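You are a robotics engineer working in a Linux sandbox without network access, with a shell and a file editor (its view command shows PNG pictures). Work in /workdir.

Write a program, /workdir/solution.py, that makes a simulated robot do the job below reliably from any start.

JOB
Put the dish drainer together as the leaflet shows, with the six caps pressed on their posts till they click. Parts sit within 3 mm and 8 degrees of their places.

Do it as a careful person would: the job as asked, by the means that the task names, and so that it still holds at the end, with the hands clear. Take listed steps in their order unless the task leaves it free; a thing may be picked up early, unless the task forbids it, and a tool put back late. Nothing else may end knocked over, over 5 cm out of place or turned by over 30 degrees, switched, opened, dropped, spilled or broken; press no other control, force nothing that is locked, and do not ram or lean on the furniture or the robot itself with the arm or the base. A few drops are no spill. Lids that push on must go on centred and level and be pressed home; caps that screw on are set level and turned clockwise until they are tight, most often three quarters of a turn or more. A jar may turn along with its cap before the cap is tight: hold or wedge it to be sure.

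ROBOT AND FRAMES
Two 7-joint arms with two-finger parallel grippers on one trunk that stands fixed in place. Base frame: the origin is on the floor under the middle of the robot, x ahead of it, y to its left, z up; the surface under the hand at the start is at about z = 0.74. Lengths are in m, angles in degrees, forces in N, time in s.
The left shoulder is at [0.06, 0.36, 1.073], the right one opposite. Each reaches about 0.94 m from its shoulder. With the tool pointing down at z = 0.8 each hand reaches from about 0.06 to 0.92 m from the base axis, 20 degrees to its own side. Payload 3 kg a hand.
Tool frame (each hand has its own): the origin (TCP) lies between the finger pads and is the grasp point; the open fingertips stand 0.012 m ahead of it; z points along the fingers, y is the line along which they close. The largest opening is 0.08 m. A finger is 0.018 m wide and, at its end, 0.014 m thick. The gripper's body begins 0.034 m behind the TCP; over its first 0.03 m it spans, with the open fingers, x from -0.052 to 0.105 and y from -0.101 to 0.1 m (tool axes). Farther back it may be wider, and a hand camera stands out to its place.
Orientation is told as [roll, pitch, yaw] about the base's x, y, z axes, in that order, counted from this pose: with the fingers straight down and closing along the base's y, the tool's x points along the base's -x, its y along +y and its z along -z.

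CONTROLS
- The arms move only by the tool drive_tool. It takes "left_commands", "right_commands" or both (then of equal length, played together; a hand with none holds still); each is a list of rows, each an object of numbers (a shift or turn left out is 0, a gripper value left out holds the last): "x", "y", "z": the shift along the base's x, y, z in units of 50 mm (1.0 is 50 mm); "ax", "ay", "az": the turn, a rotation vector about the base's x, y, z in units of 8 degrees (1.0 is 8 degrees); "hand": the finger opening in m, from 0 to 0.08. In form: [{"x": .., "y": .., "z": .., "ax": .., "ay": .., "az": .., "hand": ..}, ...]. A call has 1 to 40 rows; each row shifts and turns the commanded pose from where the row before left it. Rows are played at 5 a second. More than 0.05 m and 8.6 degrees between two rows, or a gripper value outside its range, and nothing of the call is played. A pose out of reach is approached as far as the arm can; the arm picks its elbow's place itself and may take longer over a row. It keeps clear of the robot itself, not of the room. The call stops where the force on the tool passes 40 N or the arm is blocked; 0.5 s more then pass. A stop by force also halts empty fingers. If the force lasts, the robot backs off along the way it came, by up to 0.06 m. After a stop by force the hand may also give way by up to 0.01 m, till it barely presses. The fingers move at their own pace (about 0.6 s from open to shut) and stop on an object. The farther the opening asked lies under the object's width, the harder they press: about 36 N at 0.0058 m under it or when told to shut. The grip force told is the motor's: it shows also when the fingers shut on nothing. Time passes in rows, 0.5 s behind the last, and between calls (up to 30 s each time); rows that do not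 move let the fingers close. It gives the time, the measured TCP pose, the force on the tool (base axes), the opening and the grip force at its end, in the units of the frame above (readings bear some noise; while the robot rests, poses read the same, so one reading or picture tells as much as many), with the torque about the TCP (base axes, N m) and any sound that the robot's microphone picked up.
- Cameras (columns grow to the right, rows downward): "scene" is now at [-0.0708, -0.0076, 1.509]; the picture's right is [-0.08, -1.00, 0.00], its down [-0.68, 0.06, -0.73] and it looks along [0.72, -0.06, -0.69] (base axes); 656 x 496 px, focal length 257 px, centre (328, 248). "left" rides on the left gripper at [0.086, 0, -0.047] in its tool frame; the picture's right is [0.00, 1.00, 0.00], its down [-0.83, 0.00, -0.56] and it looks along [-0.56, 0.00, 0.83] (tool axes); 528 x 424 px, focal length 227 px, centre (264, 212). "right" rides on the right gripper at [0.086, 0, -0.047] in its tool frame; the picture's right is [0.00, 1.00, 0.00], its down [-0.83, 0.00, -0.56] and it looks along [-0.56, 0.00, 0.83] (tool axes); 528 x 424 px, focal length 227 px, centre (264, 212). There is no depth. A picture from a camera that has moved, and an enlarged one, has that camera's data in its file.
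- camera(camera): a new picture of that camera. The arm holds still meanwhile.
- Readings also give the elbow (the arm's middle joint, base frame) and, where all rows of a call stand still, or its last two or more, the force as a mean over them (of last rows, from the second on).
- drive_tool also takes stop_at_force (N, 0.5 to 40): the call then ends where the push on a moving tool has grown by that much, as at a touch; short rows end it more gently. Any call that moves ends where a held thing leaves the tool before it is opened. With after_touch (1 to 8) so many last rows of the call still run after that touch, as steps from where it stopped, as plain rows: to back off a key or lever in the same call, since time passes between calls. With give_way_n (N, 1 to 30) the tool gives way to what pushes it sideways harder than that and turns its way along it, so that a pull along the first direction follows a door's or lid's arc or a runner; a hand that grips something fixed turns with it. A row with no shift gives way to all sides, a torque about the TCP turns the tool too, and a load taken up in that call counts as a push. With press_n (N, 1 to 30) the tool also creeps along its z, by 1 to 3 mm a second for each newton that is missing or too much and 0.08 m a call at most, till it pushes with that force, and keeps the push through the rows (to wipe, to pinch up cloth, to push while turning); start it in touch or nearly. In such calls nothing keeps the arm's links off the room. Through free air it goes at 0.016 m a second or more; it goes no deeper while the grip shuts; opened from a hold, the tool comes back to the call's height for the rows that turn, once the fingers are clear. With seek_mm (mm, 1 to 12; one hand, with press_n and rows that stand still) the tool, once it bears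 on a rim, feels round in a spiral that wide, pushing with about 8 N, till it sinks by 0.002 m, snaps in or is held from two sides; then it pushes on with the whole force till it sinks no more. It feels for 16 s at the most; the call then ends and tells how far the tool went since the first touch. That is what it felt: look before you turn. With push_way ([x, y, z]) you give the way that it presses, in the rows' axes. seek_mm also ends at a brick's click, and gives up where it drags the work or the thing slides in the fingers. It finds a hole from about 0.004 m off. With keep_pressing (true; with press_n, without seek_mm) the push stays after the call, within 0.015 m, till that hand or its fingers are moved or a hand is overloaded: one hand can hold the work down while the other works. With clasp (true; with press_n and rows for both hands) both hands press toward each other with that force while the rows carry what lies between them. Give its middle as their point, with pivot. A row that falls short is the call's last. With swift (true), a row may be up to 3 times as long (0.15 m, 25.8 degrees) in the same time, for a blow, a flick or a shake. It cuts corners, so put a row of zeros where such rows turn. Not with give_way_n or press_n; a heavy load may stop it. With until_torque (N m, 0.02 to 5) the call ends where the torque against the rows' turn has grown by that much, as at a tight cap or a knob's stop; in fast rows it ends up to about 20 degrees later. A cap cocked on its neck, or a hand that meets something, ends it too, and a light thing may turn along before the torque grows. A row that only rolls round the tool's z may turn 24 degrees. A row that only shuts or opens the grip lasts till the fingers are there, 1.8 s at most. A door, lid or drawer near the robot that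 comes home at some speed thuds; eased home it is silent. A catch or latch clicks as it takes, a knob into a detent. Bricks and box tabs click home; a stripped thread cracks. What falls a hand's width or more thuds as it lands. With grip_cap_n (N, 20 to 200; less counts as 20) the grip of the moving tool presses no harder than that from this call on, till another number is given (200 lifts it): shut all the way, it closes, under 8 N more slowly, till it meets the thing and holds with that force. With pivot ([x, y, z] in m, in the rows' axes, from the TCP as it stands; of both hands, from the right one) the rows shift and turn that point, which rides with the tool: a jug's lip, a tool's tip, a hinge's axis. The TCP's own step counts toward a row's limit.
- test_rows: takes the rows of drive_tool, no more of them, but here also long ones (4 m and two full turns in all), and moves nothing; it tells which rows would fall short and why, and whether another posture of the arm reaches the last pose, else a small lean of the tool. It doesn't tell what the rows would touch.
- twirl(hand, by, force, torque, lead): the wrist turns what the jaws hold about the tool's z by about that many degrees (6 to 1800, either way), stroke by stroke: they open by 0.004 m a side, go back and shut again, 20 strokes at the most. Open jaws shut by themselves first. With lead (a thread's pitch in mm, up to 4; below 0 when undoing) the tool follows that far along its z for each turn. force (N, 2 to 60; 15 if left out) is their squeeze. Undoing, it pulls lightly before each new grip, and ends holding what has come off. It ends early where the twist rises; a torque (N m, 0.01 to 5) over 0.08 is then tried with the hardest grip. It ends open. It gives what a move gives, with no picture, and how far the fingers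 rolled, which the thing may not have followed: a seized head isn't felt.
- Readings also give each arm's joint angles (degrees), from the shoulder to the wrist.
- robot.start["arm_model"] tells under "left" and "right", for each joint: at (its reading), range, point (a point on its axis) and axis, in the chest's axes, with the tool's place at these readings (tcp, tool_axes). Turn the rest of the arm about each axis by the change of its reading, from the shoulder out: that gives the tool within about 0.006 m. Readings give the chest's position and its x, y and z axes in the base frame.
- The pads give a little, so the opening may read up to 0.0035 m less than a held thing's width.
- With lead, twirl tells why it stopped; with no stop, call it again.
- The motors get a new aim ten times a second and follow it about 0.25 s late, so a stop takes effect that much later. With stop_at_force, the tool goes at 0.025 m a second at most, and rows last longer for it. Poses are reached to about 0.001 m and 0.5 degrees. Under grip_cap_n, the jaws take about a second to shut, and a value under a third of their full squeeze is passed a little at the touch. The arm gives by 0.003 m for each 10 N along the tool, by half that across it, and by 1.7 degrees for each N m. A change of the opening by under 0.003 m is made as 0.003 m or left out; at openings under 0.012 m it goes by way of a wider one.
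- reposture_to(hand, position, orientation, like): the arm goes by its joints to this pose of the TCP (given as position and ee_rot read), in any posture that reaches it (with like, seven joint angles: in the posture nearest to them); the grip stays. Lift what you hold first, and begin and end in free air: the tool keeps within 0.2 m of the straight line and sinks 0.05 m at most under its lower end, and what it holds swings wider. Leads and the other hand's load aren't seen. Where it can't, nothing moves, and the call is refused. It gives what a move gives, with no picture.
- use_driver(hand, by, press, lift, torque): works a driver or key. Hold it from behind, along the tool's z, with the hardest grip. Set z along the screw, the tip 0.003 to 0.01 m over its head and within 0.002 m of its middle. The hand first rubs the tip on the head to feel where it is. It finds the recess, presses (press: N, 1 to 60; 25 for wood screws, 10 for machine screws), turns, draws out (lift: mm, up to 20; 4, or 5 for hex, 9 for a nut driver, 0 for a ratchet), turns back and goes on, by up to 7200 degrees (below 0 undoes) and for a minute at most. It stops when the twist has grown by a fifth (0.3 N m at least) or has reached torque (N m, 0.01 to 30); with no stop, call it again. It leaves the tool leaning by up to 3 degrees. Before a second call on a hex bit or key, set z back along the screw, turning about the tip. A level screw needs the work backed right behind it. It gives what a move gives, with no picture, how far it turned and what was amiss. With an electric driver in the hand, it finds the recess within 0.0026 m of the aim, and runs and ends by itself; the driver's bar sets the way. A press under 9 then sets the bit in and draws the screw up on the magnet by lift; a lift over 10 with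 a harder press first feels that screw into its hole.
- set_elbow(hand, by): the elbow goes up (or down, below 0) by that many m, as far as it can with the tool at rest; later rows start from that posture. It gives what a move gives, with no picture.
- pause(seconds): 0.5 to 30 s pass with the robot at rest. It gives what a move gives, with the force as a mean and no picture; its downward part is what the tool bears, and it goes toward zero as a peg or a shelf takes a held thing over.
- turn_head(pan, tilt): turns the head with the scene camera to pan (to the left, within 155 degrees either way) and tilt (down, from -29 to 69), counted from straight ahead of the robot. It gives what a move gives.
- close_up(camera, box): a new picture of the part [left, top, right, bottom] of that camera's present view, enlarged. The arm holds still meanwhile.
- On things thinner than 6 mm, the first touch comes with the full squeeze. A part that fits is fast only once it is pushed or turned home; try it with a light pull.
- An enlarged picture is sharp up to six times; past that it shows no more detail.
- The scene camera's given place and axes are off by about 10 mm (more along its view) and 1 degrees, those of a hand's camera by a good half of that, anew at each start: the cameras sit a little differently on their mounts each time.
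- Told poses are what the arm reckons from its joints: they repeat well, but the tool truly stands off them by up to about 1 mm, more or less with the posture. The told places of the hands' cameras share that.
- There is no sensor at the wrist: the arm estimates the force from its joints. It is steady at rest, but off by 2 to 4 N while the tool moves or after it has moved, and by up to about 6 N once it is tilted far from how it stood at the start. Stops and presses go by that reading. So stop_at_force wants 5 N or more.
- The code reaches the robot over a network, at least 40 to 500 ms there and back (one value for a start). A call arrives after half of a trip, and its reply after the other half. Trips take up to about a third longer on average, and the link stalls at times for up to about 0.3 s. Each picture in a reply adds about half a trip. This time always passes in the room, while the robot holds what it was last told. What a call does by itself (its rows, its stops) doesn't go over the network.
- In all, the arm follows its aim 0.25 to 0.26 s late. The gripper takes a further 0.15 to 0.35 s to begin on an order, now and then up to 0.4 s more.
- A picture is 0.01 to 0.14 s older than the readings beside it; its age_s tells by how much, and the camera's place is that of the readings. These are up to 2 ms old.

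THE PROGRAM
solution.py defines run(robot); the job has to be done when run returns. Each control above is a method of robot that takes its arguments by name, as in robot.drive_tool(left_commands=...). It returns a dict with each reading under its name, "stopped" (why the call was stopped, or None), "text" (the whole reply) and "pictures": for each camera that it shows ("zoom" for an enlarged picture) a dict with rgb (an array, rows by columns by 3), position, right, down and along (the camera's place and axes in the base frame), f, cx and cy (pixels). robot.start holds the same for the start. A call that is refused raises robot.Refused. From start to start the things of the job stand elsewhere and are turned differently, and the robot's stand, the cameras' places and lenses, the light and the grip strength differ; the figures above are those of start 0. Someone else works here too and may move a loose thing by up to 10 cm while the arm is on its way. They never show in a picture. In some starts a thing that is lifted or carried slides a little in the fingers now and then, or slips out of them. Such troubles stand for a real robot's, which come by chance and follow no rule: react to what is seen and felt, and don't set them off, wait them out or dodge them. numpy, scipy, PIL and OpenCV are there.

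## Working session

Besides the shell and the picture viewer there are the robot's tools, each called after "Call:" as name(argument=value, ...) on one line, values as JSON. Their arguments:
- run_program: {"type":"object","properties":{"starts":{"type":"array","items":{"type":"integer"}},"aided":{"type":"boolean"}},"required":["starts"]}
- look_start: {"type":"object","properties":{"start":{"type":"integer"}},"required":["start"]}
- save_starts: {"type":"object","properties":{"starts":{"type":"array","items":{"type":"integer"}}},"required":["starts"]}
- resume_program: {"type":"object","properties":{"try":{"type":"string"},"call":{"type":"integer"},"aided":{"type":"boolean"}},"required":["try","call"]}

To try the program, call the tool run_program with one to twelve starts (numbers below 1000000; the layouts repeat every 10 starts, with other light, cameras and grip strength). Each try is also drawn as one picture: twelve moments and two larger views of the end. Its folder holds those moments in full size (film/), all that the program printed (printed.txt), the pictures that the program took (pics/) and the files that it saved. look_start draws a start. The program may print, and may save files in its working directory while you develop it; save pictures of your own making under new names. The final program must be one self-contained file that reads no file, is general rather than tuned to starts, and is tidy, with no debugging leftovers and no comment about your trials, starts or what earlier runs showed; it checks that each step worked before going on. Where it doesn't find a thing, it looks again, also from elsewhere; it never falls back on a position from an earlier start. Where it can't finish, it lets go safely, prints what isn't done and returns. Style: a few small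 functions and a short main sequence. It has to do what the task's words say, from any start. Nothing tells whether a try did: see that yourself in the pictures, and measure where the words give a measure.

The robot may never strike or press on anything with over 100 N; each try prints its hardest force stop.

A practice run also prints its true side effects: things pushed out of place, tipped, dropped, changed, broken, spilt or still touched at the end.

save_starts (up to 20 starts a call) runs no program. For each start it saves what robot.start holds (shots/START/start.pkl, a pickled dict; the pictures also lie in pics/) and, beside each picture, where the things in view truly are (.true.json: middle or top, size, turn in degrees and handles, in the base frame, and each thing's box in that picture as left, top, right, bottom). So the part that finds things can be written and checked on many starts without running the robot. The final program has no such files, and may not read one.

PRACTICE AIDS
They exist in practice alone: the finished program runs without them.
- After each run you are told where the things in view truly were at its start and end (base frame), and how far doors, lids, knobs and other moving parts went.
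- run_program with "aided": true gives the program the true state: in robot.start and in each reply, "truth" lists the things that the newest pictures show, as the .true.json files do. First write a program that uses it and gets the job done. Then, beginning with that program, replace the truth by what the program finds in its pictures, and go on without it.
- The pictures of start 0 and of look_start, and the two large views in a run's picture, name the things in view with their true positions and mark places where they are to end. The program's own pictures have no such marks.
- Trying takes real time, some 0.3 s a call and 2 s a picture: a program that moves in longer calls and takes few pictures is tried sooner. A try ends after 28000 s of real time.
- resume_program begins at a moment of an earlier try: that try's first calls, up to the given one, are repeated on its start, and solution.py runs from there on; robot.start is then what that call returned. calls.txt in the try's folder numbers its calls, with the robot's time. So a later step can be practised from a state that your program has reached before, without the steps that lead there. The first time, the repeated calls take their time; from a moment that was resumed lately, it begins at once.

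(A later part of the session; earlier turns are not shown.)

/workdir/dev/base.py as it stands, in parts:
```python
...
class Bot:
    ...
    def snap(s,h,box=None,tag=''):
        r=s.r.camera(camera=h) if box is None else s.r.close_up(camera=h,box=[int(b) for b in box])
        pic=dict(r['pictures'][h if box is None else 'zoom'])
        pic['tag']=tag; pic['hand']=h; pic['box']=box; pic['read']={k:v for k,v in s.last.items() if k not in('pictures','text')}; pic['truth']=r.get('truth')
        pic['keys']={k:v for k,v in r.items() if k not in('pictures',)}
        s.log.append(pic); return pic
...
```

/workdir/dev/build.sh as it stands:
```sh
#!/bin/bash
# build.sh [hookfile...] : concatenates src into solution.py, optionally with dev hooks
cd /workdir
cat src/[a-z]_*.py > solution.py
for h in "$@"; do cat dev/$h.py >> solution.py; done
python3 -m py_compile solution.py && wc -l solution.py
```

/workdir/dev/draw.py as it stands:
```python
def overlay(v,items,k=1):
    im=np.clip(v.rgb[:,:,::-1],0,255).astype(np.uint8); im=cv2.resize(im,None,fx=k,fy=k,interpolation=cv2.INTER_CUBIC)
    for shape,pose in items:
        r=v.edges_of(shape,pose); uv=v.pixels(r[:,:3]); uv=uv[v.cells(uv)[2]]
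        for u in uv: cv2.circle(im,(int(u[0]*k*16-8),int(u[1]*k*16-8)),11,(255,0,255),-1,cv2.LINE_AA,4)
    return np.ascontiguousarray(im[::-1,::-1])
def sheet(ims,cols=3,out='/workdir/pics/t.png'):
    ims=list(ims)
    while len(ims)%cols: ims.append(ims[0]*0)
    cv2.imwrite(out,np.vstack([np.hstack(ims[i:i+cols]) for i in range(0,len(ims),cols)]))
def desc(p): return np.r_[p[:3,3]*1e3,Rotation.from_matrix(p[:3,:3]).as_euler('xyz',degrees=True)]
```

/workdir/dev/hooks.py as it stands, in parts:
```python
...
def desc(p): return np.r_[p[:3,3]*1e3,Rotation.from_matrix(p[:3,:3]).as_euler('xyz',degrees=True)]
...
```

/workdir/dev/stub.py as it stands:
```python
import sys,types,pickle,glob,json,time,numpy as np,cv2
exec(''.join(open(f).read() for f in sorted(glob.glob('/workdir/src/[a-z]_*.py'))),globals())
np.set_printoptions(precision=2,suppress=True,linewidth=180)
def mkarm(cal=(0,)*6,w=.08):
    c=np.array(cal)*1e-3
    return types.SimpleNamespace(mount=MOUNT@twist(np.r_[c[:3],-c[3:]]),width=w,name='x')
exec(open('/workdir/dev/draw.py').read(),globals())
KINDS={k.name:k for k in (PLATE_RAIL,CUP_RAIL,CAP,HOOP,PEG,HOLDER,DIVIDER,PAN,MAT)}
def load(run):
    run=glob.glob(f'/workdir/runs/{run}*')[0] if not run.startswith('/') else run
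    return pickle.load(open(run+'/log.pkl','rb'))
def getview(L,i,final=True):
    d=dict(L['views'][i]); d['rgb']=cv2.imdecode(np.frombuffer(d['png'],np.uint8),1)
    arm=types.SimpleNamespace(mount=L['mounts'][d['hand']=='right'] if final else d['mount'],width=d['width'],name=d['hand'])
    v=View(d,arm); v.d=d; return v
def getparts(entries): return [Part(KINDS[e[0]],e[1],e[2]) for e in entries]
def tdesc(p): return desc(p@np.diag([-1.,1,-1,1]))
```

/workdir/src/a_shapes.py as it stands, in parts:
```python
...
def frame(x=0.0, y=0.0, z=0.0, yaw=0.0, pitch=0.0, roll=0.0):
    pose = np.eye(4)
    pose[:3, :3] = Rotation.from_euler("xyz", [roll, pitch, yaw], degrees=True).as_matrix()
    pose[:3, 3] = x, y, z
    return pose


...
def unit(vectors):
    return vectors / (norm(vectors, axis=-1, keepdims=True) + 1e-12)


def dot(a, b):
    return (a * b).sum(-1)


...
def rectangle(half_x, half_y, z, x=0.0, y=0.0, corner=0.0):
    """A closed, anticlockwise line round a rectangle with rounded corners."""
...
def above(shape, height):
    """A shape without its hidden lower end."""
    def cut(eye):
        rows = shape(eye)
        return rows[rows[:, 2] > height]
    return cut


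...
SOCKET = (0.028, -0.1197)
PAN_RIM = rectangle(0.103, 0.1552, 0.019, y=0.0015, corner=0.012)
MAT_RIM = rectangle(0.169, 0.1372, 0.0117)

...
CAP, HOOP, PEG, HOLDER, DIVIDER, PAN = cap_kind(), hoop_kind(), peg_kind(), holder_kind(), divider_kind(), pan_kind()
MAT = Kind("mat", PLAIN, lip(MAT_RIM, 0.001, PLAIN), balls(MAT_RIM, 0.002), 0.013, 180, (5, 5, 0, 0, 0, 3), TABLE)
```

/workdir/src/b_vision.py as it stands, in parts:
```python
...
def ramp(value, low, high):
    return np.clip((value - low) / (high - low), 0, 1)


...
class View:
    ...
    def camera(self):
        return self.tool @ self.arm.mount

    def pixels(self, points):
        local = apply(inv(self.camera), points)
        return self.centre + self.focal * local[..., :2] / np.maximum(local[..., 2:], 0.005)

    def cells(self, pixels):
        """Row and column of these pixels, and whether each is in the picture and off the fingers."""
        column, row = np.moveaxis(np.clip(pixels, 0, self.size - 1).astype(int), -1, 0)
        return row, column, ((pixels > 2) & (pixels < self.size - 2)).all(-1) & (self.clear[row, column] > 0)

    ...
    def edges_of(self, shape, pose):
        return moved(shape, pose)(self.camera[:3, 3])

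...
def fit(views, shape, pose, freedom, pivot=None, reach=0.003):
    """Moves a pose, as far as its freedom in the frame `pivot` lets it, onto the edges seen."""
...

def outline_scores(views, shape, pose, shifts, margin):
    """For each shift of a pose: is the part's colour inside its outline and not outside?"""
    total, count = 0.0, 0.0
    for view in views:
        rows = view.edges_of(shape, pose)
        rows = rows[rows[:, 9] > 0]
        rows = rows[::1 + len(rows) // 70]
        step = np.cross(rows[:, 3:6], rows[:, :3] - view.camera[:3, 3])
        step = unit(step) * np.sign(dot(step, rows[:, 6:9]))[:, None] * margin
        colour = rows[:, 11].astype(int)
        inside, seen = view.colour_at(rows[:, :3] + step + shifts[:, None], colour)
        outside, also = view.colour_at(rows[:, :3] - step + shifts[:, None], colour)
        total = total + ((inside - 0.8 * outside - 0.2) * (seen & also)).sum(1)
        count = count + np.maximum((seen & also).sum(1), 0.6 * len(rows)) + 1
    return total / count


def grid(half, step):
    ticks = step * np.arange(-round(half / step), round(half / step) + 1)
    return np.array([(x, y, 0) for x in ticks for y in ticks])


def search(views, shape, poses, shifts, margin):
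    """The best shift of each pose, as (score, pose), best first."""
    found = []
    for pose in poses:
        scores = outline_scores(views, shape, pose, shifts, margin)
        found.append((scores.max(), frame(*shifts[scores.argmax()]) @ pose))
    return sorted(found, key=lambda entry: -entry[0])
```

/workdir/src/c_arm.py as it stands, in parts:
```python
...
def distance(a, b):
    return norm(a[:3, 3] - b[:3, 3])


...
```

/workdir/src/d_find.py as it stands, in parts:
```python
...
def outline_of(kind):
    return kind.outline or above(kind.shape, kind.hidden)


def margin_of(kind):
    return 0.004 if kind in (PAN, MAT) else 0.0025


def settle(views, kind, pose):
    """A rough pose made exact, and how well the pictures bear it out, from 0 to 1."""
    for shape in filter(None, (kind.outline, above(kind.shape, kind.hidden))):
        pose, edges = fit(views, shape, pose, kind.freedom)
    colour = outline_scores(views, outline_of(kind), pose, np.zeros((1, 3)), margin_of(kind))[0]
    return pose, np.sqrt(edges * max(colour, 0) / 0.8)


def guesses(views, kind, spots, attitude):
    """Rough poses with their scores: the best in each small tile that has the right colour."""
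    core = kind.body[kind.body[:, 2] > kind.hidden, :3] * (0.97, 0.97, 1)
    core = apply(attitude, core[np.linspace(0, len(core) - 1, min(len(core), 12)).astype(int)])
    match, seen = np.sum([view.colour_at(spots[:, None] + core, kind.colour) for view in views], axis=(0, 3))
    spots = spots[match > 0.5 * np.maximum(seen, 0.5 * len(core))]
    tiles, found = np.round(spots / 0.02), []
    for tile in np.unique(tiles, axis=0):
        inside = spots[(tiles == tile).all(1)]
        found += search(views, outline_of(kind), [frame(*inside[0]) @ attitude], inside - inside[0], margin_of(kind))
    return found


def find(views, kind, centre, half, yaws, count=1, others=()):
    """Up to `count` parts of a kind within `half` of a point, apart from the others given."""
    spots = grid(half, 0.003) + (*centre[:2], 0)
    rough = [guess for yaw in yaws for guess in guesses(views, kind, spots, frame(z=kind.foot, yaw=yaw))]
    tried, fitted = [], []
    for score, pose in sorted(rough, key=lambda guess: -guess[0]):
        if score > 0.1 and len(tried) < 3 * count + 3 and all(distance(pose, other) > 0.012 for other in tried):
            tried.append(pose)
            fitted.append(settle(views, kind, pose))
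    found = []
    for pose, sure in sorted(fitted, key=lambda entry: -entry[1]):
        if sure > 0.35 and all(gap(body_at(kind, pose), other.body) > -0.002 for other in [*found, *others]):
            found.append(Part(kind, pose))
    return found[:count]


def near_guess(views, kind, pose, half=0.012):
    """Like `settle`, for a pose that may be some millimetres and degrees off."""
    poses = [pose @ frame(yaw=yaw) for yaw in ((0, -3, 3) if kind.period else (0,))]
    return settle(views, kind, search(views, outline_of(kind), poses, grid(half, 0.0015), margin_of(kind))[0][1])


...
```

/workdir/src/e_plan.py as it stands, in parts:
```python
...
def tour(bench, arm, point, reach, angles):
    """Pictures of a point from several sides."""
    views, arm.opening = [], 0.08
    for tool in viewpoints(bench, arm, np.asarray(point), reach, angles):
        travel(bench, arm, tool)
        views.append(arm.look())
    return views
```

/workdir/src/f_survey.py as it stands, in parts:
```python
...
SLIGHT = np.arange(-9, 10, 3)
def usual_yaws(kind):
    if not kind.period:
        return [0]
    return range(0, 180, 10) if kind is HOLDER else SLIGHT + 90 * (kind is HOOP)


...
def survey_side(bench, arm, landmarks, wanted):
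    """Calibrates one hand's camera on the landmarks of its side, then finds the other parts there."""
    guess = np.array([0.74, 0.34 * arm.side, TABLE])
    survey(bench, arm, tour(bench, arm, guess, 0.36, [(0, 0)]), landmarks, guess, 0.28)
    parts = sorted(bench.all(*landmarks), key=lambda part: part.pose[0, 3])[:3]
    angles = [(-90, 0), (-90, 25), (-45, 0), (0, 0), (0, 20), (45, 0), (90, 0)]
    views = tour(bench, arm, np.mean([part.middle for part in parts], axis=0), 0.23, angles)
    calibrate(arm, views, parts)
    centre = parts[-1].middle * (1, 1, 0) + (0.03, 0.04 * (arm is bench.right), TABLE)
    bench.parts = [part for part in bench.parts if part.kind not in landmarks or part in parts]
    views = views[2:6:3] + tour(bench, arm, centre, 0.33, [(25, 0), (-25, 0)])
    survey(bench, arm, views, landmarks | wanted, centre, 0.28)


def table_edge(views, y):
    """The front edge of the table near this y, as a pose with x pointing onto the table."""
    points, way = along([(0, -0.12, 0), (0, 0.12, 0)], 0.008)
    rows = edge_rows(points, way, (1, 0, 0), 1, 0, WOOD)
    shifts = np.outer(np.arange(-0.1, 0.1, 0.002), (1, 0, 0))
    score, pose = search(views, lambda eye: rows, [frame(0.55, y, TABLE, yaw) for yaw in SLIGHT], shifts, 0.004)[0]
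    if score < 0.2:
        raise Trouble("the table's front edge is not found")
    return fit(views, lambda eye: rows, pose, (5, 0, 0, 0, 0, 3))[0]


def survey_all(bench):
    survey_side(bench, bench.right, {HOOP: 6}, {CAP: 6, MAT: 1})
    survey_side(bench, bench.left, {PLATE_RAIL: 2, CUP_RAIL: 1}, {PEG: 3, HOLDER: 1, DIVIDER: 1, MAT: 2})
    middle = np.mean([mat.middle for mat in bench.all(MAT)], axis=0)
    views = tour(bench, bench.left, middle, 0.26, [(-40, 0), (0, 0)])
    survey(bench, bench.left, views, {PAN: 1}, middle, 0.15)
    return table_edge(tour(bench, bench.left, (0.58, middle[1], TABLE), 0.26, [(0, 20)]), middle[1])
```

View /workdir/pics/t.png

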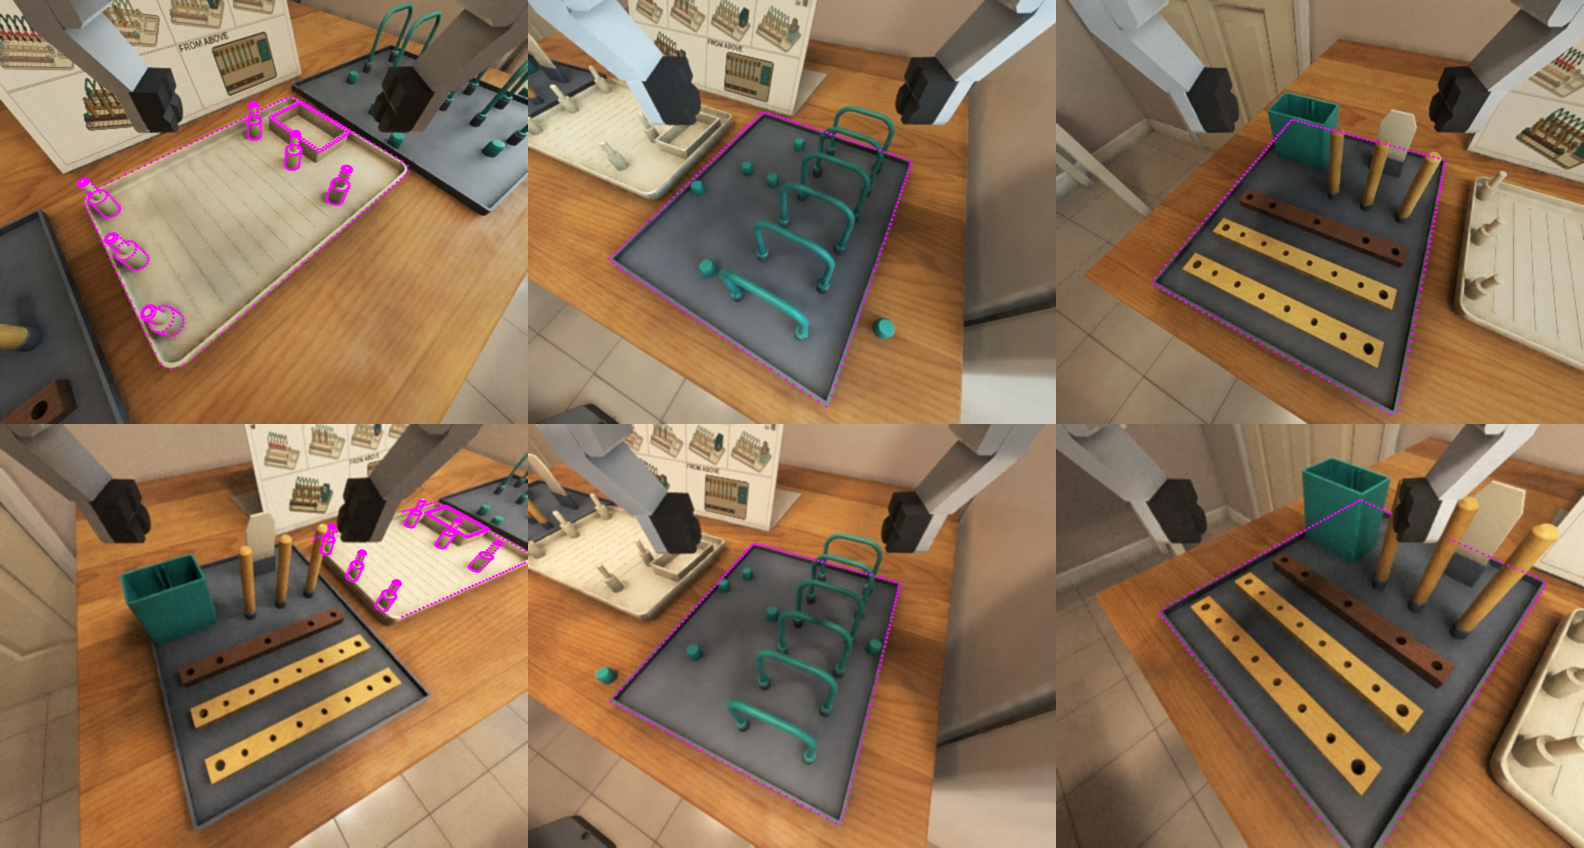

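```bash
cd /workdir; python3 - <<'E'
s=open('src/a_shapes.py').read()
s=s.replace('rectangle(0.103, 0.1552, 0.019, y=0.0015, corner=0.012)','rectangle(0.1038, 0.1585, 0.019, y=-0.001, corner=0.012)').replace('rectangle(0.169, 0.1372, 0.0117)','rectangle(0.1695, 0.139, 0.0117)')
open('src/a_shapes.py','w').write(s)
s=open('src/b_vision.py').read()
a=s.index('def outline_scores'); b=s.index('def grid')
s=s[:a]+'''def scores(views, shape, pose, shifts, margin):
    """Two scores for each shift of a pose, from the pixels `margin` to both sides of its edges.

    The first tells whether the part's colour ends at its outline, the second whether the
    picture changes across all of its edges.
    """
    total, count = 0.0, 0.0
    for view in views:
        rows = view.edges_of(shape, pose)
        rows = rows[np.linspace(0, len(rows) - 1, min(len(rows), 120)).astype(int)]
        sight = rows[:, :3] - view.camera[:3, 3]
        step = unit(np.cross(rows[:, 3:6], sight))
        step *= (np.sign(dot(step, rows[:, 6:9])) * np.maximum(margin, 1.2 * norm(sight, axis=1) / view.focal))[:, None]
        inner, outer = (view.cells(view.pixels(rows[:, :3] + side * step + shifts[:, None])) for side in (1, -1))
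        inside, outside = (view.colours[rows[:, 11].astype(int), row, column] for row, column, _ in (inner, outer))
        change = norm(view.rgb[inner[:2]] - view.rgb[outer[:2]], axis=-1)
        counted = np.array([rows[:, 9], np.ones(len(rows))])[:, None]
        used = counted * (inner[2] & outer[2])
        total = total + (used * [inside - 0.8 * outside - 0.2, inside * ramp(change, 3, 30)]).sum(2)
        count = count + np.maximum(used.sum(2), 0.5 * counted.sum(2)) + 1
    return total / count


'''+s[b:]
s=s.replace('''        scores = outline_scores(views, shape, pose, shifts, margin)
        found.append((scores.max(), frame(*shifts[scores.argmax()]) @ pose))''','''        score = (0.6, 0.4) @ scores(views, shape, pose, shifts, margin)
        found.append((score.max(), frame(*shifts[score.argmax()]) @ pose))''')
open('src/b_vision.py','w').write(s)
s=open('src/d_find.py').read()
a=s.index('def settle'); b=s.index('def guesses')
s=s[:a]+'''def snap(views, shape, pose, freedom):
    """Like `fit`, for a pose that may be so far off that wrong edges lie nearer."""
    poses = [pose @ frame(yaw=yaw) for yaw in ((0, -0.7, 0.7) if freedom[5] else (0,))]
    return fit(views, shape, search(views, shape, poses, grid(0.004, 0.001), 0.001)[0][1], freedom, reach=0.002)


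def settle(views, kind, pose):
    """A rough pose made exact, and how well the pictures bear it out, from 0 to 1."""
    pose = fit(views, outline_of(kind), pose, kind.freedom)[0]
    pose, edges = snap(views, above(kind.shape, kind.hidden), pose, kind.freedom)
    colour = scores(views, outline_of(kind), pose, np.zeros((1, 3)), margin_of(kind))[0, 0]
    return pose, np.sqrt(edges * max(colour, 0) / 0.8)


'''+s[b:]
s=s.replace('if score > 0.1 and','if score > 0.2 and')
open('src/d_find.py','w').write(s)
s=open('src/f_survey.py').read()
s=s.replace('angles = [(-90, 0), (-90, 25), (-45, 0), (0, 0), (0, 20), (45, 0), (90, 0)]','angles = [(-90, 35), (-90, 0), (-45, 0), (0, 20), (0, -10), (45, 0), (80, 0), (80, 35)]')
s=s.replace('''    views = tour(bench, arm, np.mean([part.middle for part in parts], axis=0), 0.23, angles)
''','''    views = tour(bench, arm, np.mean([part.middle for part in parts], axis=0), 0.22,
                 [(yaw * arm.side, pitch) for yaw, pitch in angles])
''').replace('views[2:6:3] + tour','views[2:4] + tour')
s=s.replace("if score < 0.2:","if score < 0.3:")
open('src/f_survey.py','w').write(s)
E
python3 - <<'E'
exec(open('/workdir/dev/stub.py').read())
for r,ids in (('009_start0',(19,20)),('009_start1',(18,19))):
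    L=load(r); V=[getview(L,i) for i in ids]; t=time.time()
    p=find(V,PAN,(.755,-.07),.15,SLIGHT)[0]; print(desc(p.pose),settle(V,PAN,p.pose)[1],time.time()-t)
    rng=np.random.default_rng(0)
    for v in V:
        print([round(distance(near_guess([v],PAN,frame(*rng.uniform(-.01,.01,2))@p.pose@frame(yaw=rng.uniform(-3,3)))[0],p.pose)*1e3,1) for _ in range(8)])
    V=[getview(L,i) for i in (3,4,8,9)]; t=time.time()
    for k,n in ((MAT,1),(CAP,6),(HOOP,6)):
        for p in find(V,k,(.75,-.4),.28,usual_yaws(k),n): print(k.name,desc(p.pose),round(settle(V,k,p.pose)[1],2))
        print(time.time()-t)
E
```

```text
[793.8  -63.04 741.71  -0.    -0.    -0.06] 0.8046490601483859 10.846924304962158
[np.float64(0.2), np.float64(0.2), np.float64(0.2), np.float64(0.2), np.float64(0.2), np.float64(0.2), np.float64(0.2), np.float64(0.2)]
[np.float64(0.2), np.float64(0.2), np.float64(0.2), np.float64(0.2), np.float64(0.2), np.float64(0.2), np.float64(0.2), np.float64(0.2)]
mat [ 760.64 -388.23  740.      0.      0.     -3.52] 0.69
81.83988785743713
cap [ 883.85 -357.86  742.78    0.     -0.     -0.  ] 0.94
cap [ 797.64 -307.11  743.11    0.     -0.     -0.  ] 0.93
cap [ 792.28 -354.38  743.52    0.     -0.     -0.  ] 0.92
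cap [ 733.99 -262.64  743.2     0.     -0.     -0.  ] 0.87
cap [ 664.49 -549.07  739.48   -0.     -0.     -0.  ] 0.83
cap [ 640.64 -348.9   744.02    0.     -0.     -0.  ] 0.83
85.64626026153564
hoop [ 679.27 -438.67  745.53    0.01    0.55   86.44] 0.78
hoop [ 836.4  -447.9   744.4    -0.31    0.34   86.1 ] 0.78
hoop [ 627.19 -435.38  745.41    0.22    0.8    86.13] 0.74
hoop [ 731.29 -441.64  745.16    0.04    0.28   86.41] 0.75
hoop [ 783.75 -444.45  744.75   -0.14    0.06   86.39] 0.73
hoop [ 888.1  -451.07  744.1    -0.08    0.22   85.85] 0.73
92.10634756088257
[ 794.19 -112.63  741.38   -0.     -0.     -0.14] 0.737058243962175 10.488535165786743
[np.float64(0.9), np.float64(0.8), np.float64(0.8), np.float64(0.7), np.float64(1.0), np.float64(0.7), np.float64(0.9), np.float64(0.8)]
[np.float64(0.2), np.float64(0.2), np.float64(0.2), np.float64(0.2), np.float64(0.2), np.float64(0.2), np.float64(0.2), np.float64(0.2)]
mat [ 754.74 -460.07  740.     -0.      0.      2.1 ] 0.8
78.63694667816162
cap [ 840.53 -350.1   743.86    0.     -0.     -0.  ] 0.93
cap [ 798.29 -331.62  744.3    -0.     -0.     -0.  ] 0.92
cap [ 780.15 -432.07  744.11   -0.     -0.     -0.  ] 0.9
cap [ 676.14 -371.5   744.43    0.     -0.      0.  ] 0.89
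cap [ 789.14 -583.93  743.91   -0.     -0.     -0.  ] 0.79
cap [ 601.65 -291.11  741.16    0.     -0.      0.  ] 0.74
82.80839538574219
hoop [ 680.98 -516.74  745.2     0.09    0.41   92.23] 0.8
hoop [ 628.59 -518.12  745.77    0.12    0.05   92.36] 0.79
hoop [ 837.6  -510.05  745.23   -0.24   -0.27   92.32] 0.77
hoop [ 785.02 -511.98  745.61   -0.22   -0.26   92.06] 0.74
hoop [ 732.94 -514.24  745.8    -0.18    0.01   92.22] 0.74
hoop [ 889.77 -508.63  744.91   -0.11    0.32   91.98] 0.72
89.60795211791992
```

```bash
cd /workdir; python3 - <<'E'
s=open('src/d_find.py').read()
s=s.replace('''def margin_of(kind):
    return 0.004 if kind in (PAN, MAT) else 0.0025
''','''def margin_of(kind):
    return 0.007 if kind in (PAN, MAT) else 0.0025
''')
s=s.replace("tiles, found = np.round(spots / 0.02), []","tiles, found = np.round(spots / (8 * margin_of(kind))), []")
s=s.replace("spots = grid(half, 0.003) + (*centre[:2], 0)","spots = grid(half, 1.2 * margin_of(kind)) + (*centre[:2], 0)")
s=s.replace("pose = fit(views, outline_of(kind), pose, kind.freedom)[0]","pose = fit(views, outline_of(kind), pose, kind.freedom, reach=1.2 * margin_of(kind))[0]")
s=s.replace("distance(pose, other) > 0.012","distance(pose, other) > 5 * margin_of(kind)")
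open('src/d_find.py','w').write(s)
s=open('src/f_survey.py').read()
s=s.replace('''def survey_all(bench):''','''def survey_all(bench):
    """Finds every part, and gives the table's front edge."""''')
open('src/f_survey.py','w').write(s)
E
python3 - <<'E'
exec(open('/workdir/dev/stub.py').read())
for r,ids in (('009_start0',(19,20)),('009_start1',(18,19))):
    L=load(r); V=[getview(L,i) for i in ids]; t=time.time()
    p=find(V,PAN,(.755,-.07),.15,SLIGHT)[0]; print(desc(p.pose),settle(V,PAN,p.pose)[1],time.time()-t)
    V=[getview(L,i) for i in (3,4,8,9)]; t=time.time()
    for k,n in ((MAT,1),):
        for p in find(V,k,(.75,-.4),.28,usual_yaws(k),n): print(k.name,desc(p.pose),round(settle(V,k,p.pose)[1],2))
        print(time.time()-t)
E
dev/build.sh hooks
```

```text
[793.78 -63.04 741.74  -0.    -0.    -0.06] 0.7556647940548976 2.764457941055298
mat [ 760.64 -388.22  740.      0.      0.     -3.53] 0.67
13.039402961730957
[ 794.18 -112.63  741.38   -0.     -0.     -0.14] 0.715689395343407 2.0848007202148438
mat [ 754.74 -460.07  740.     -0.      0.      2.1 ] 0.76
11.614287376403809
1027 solution.py
```

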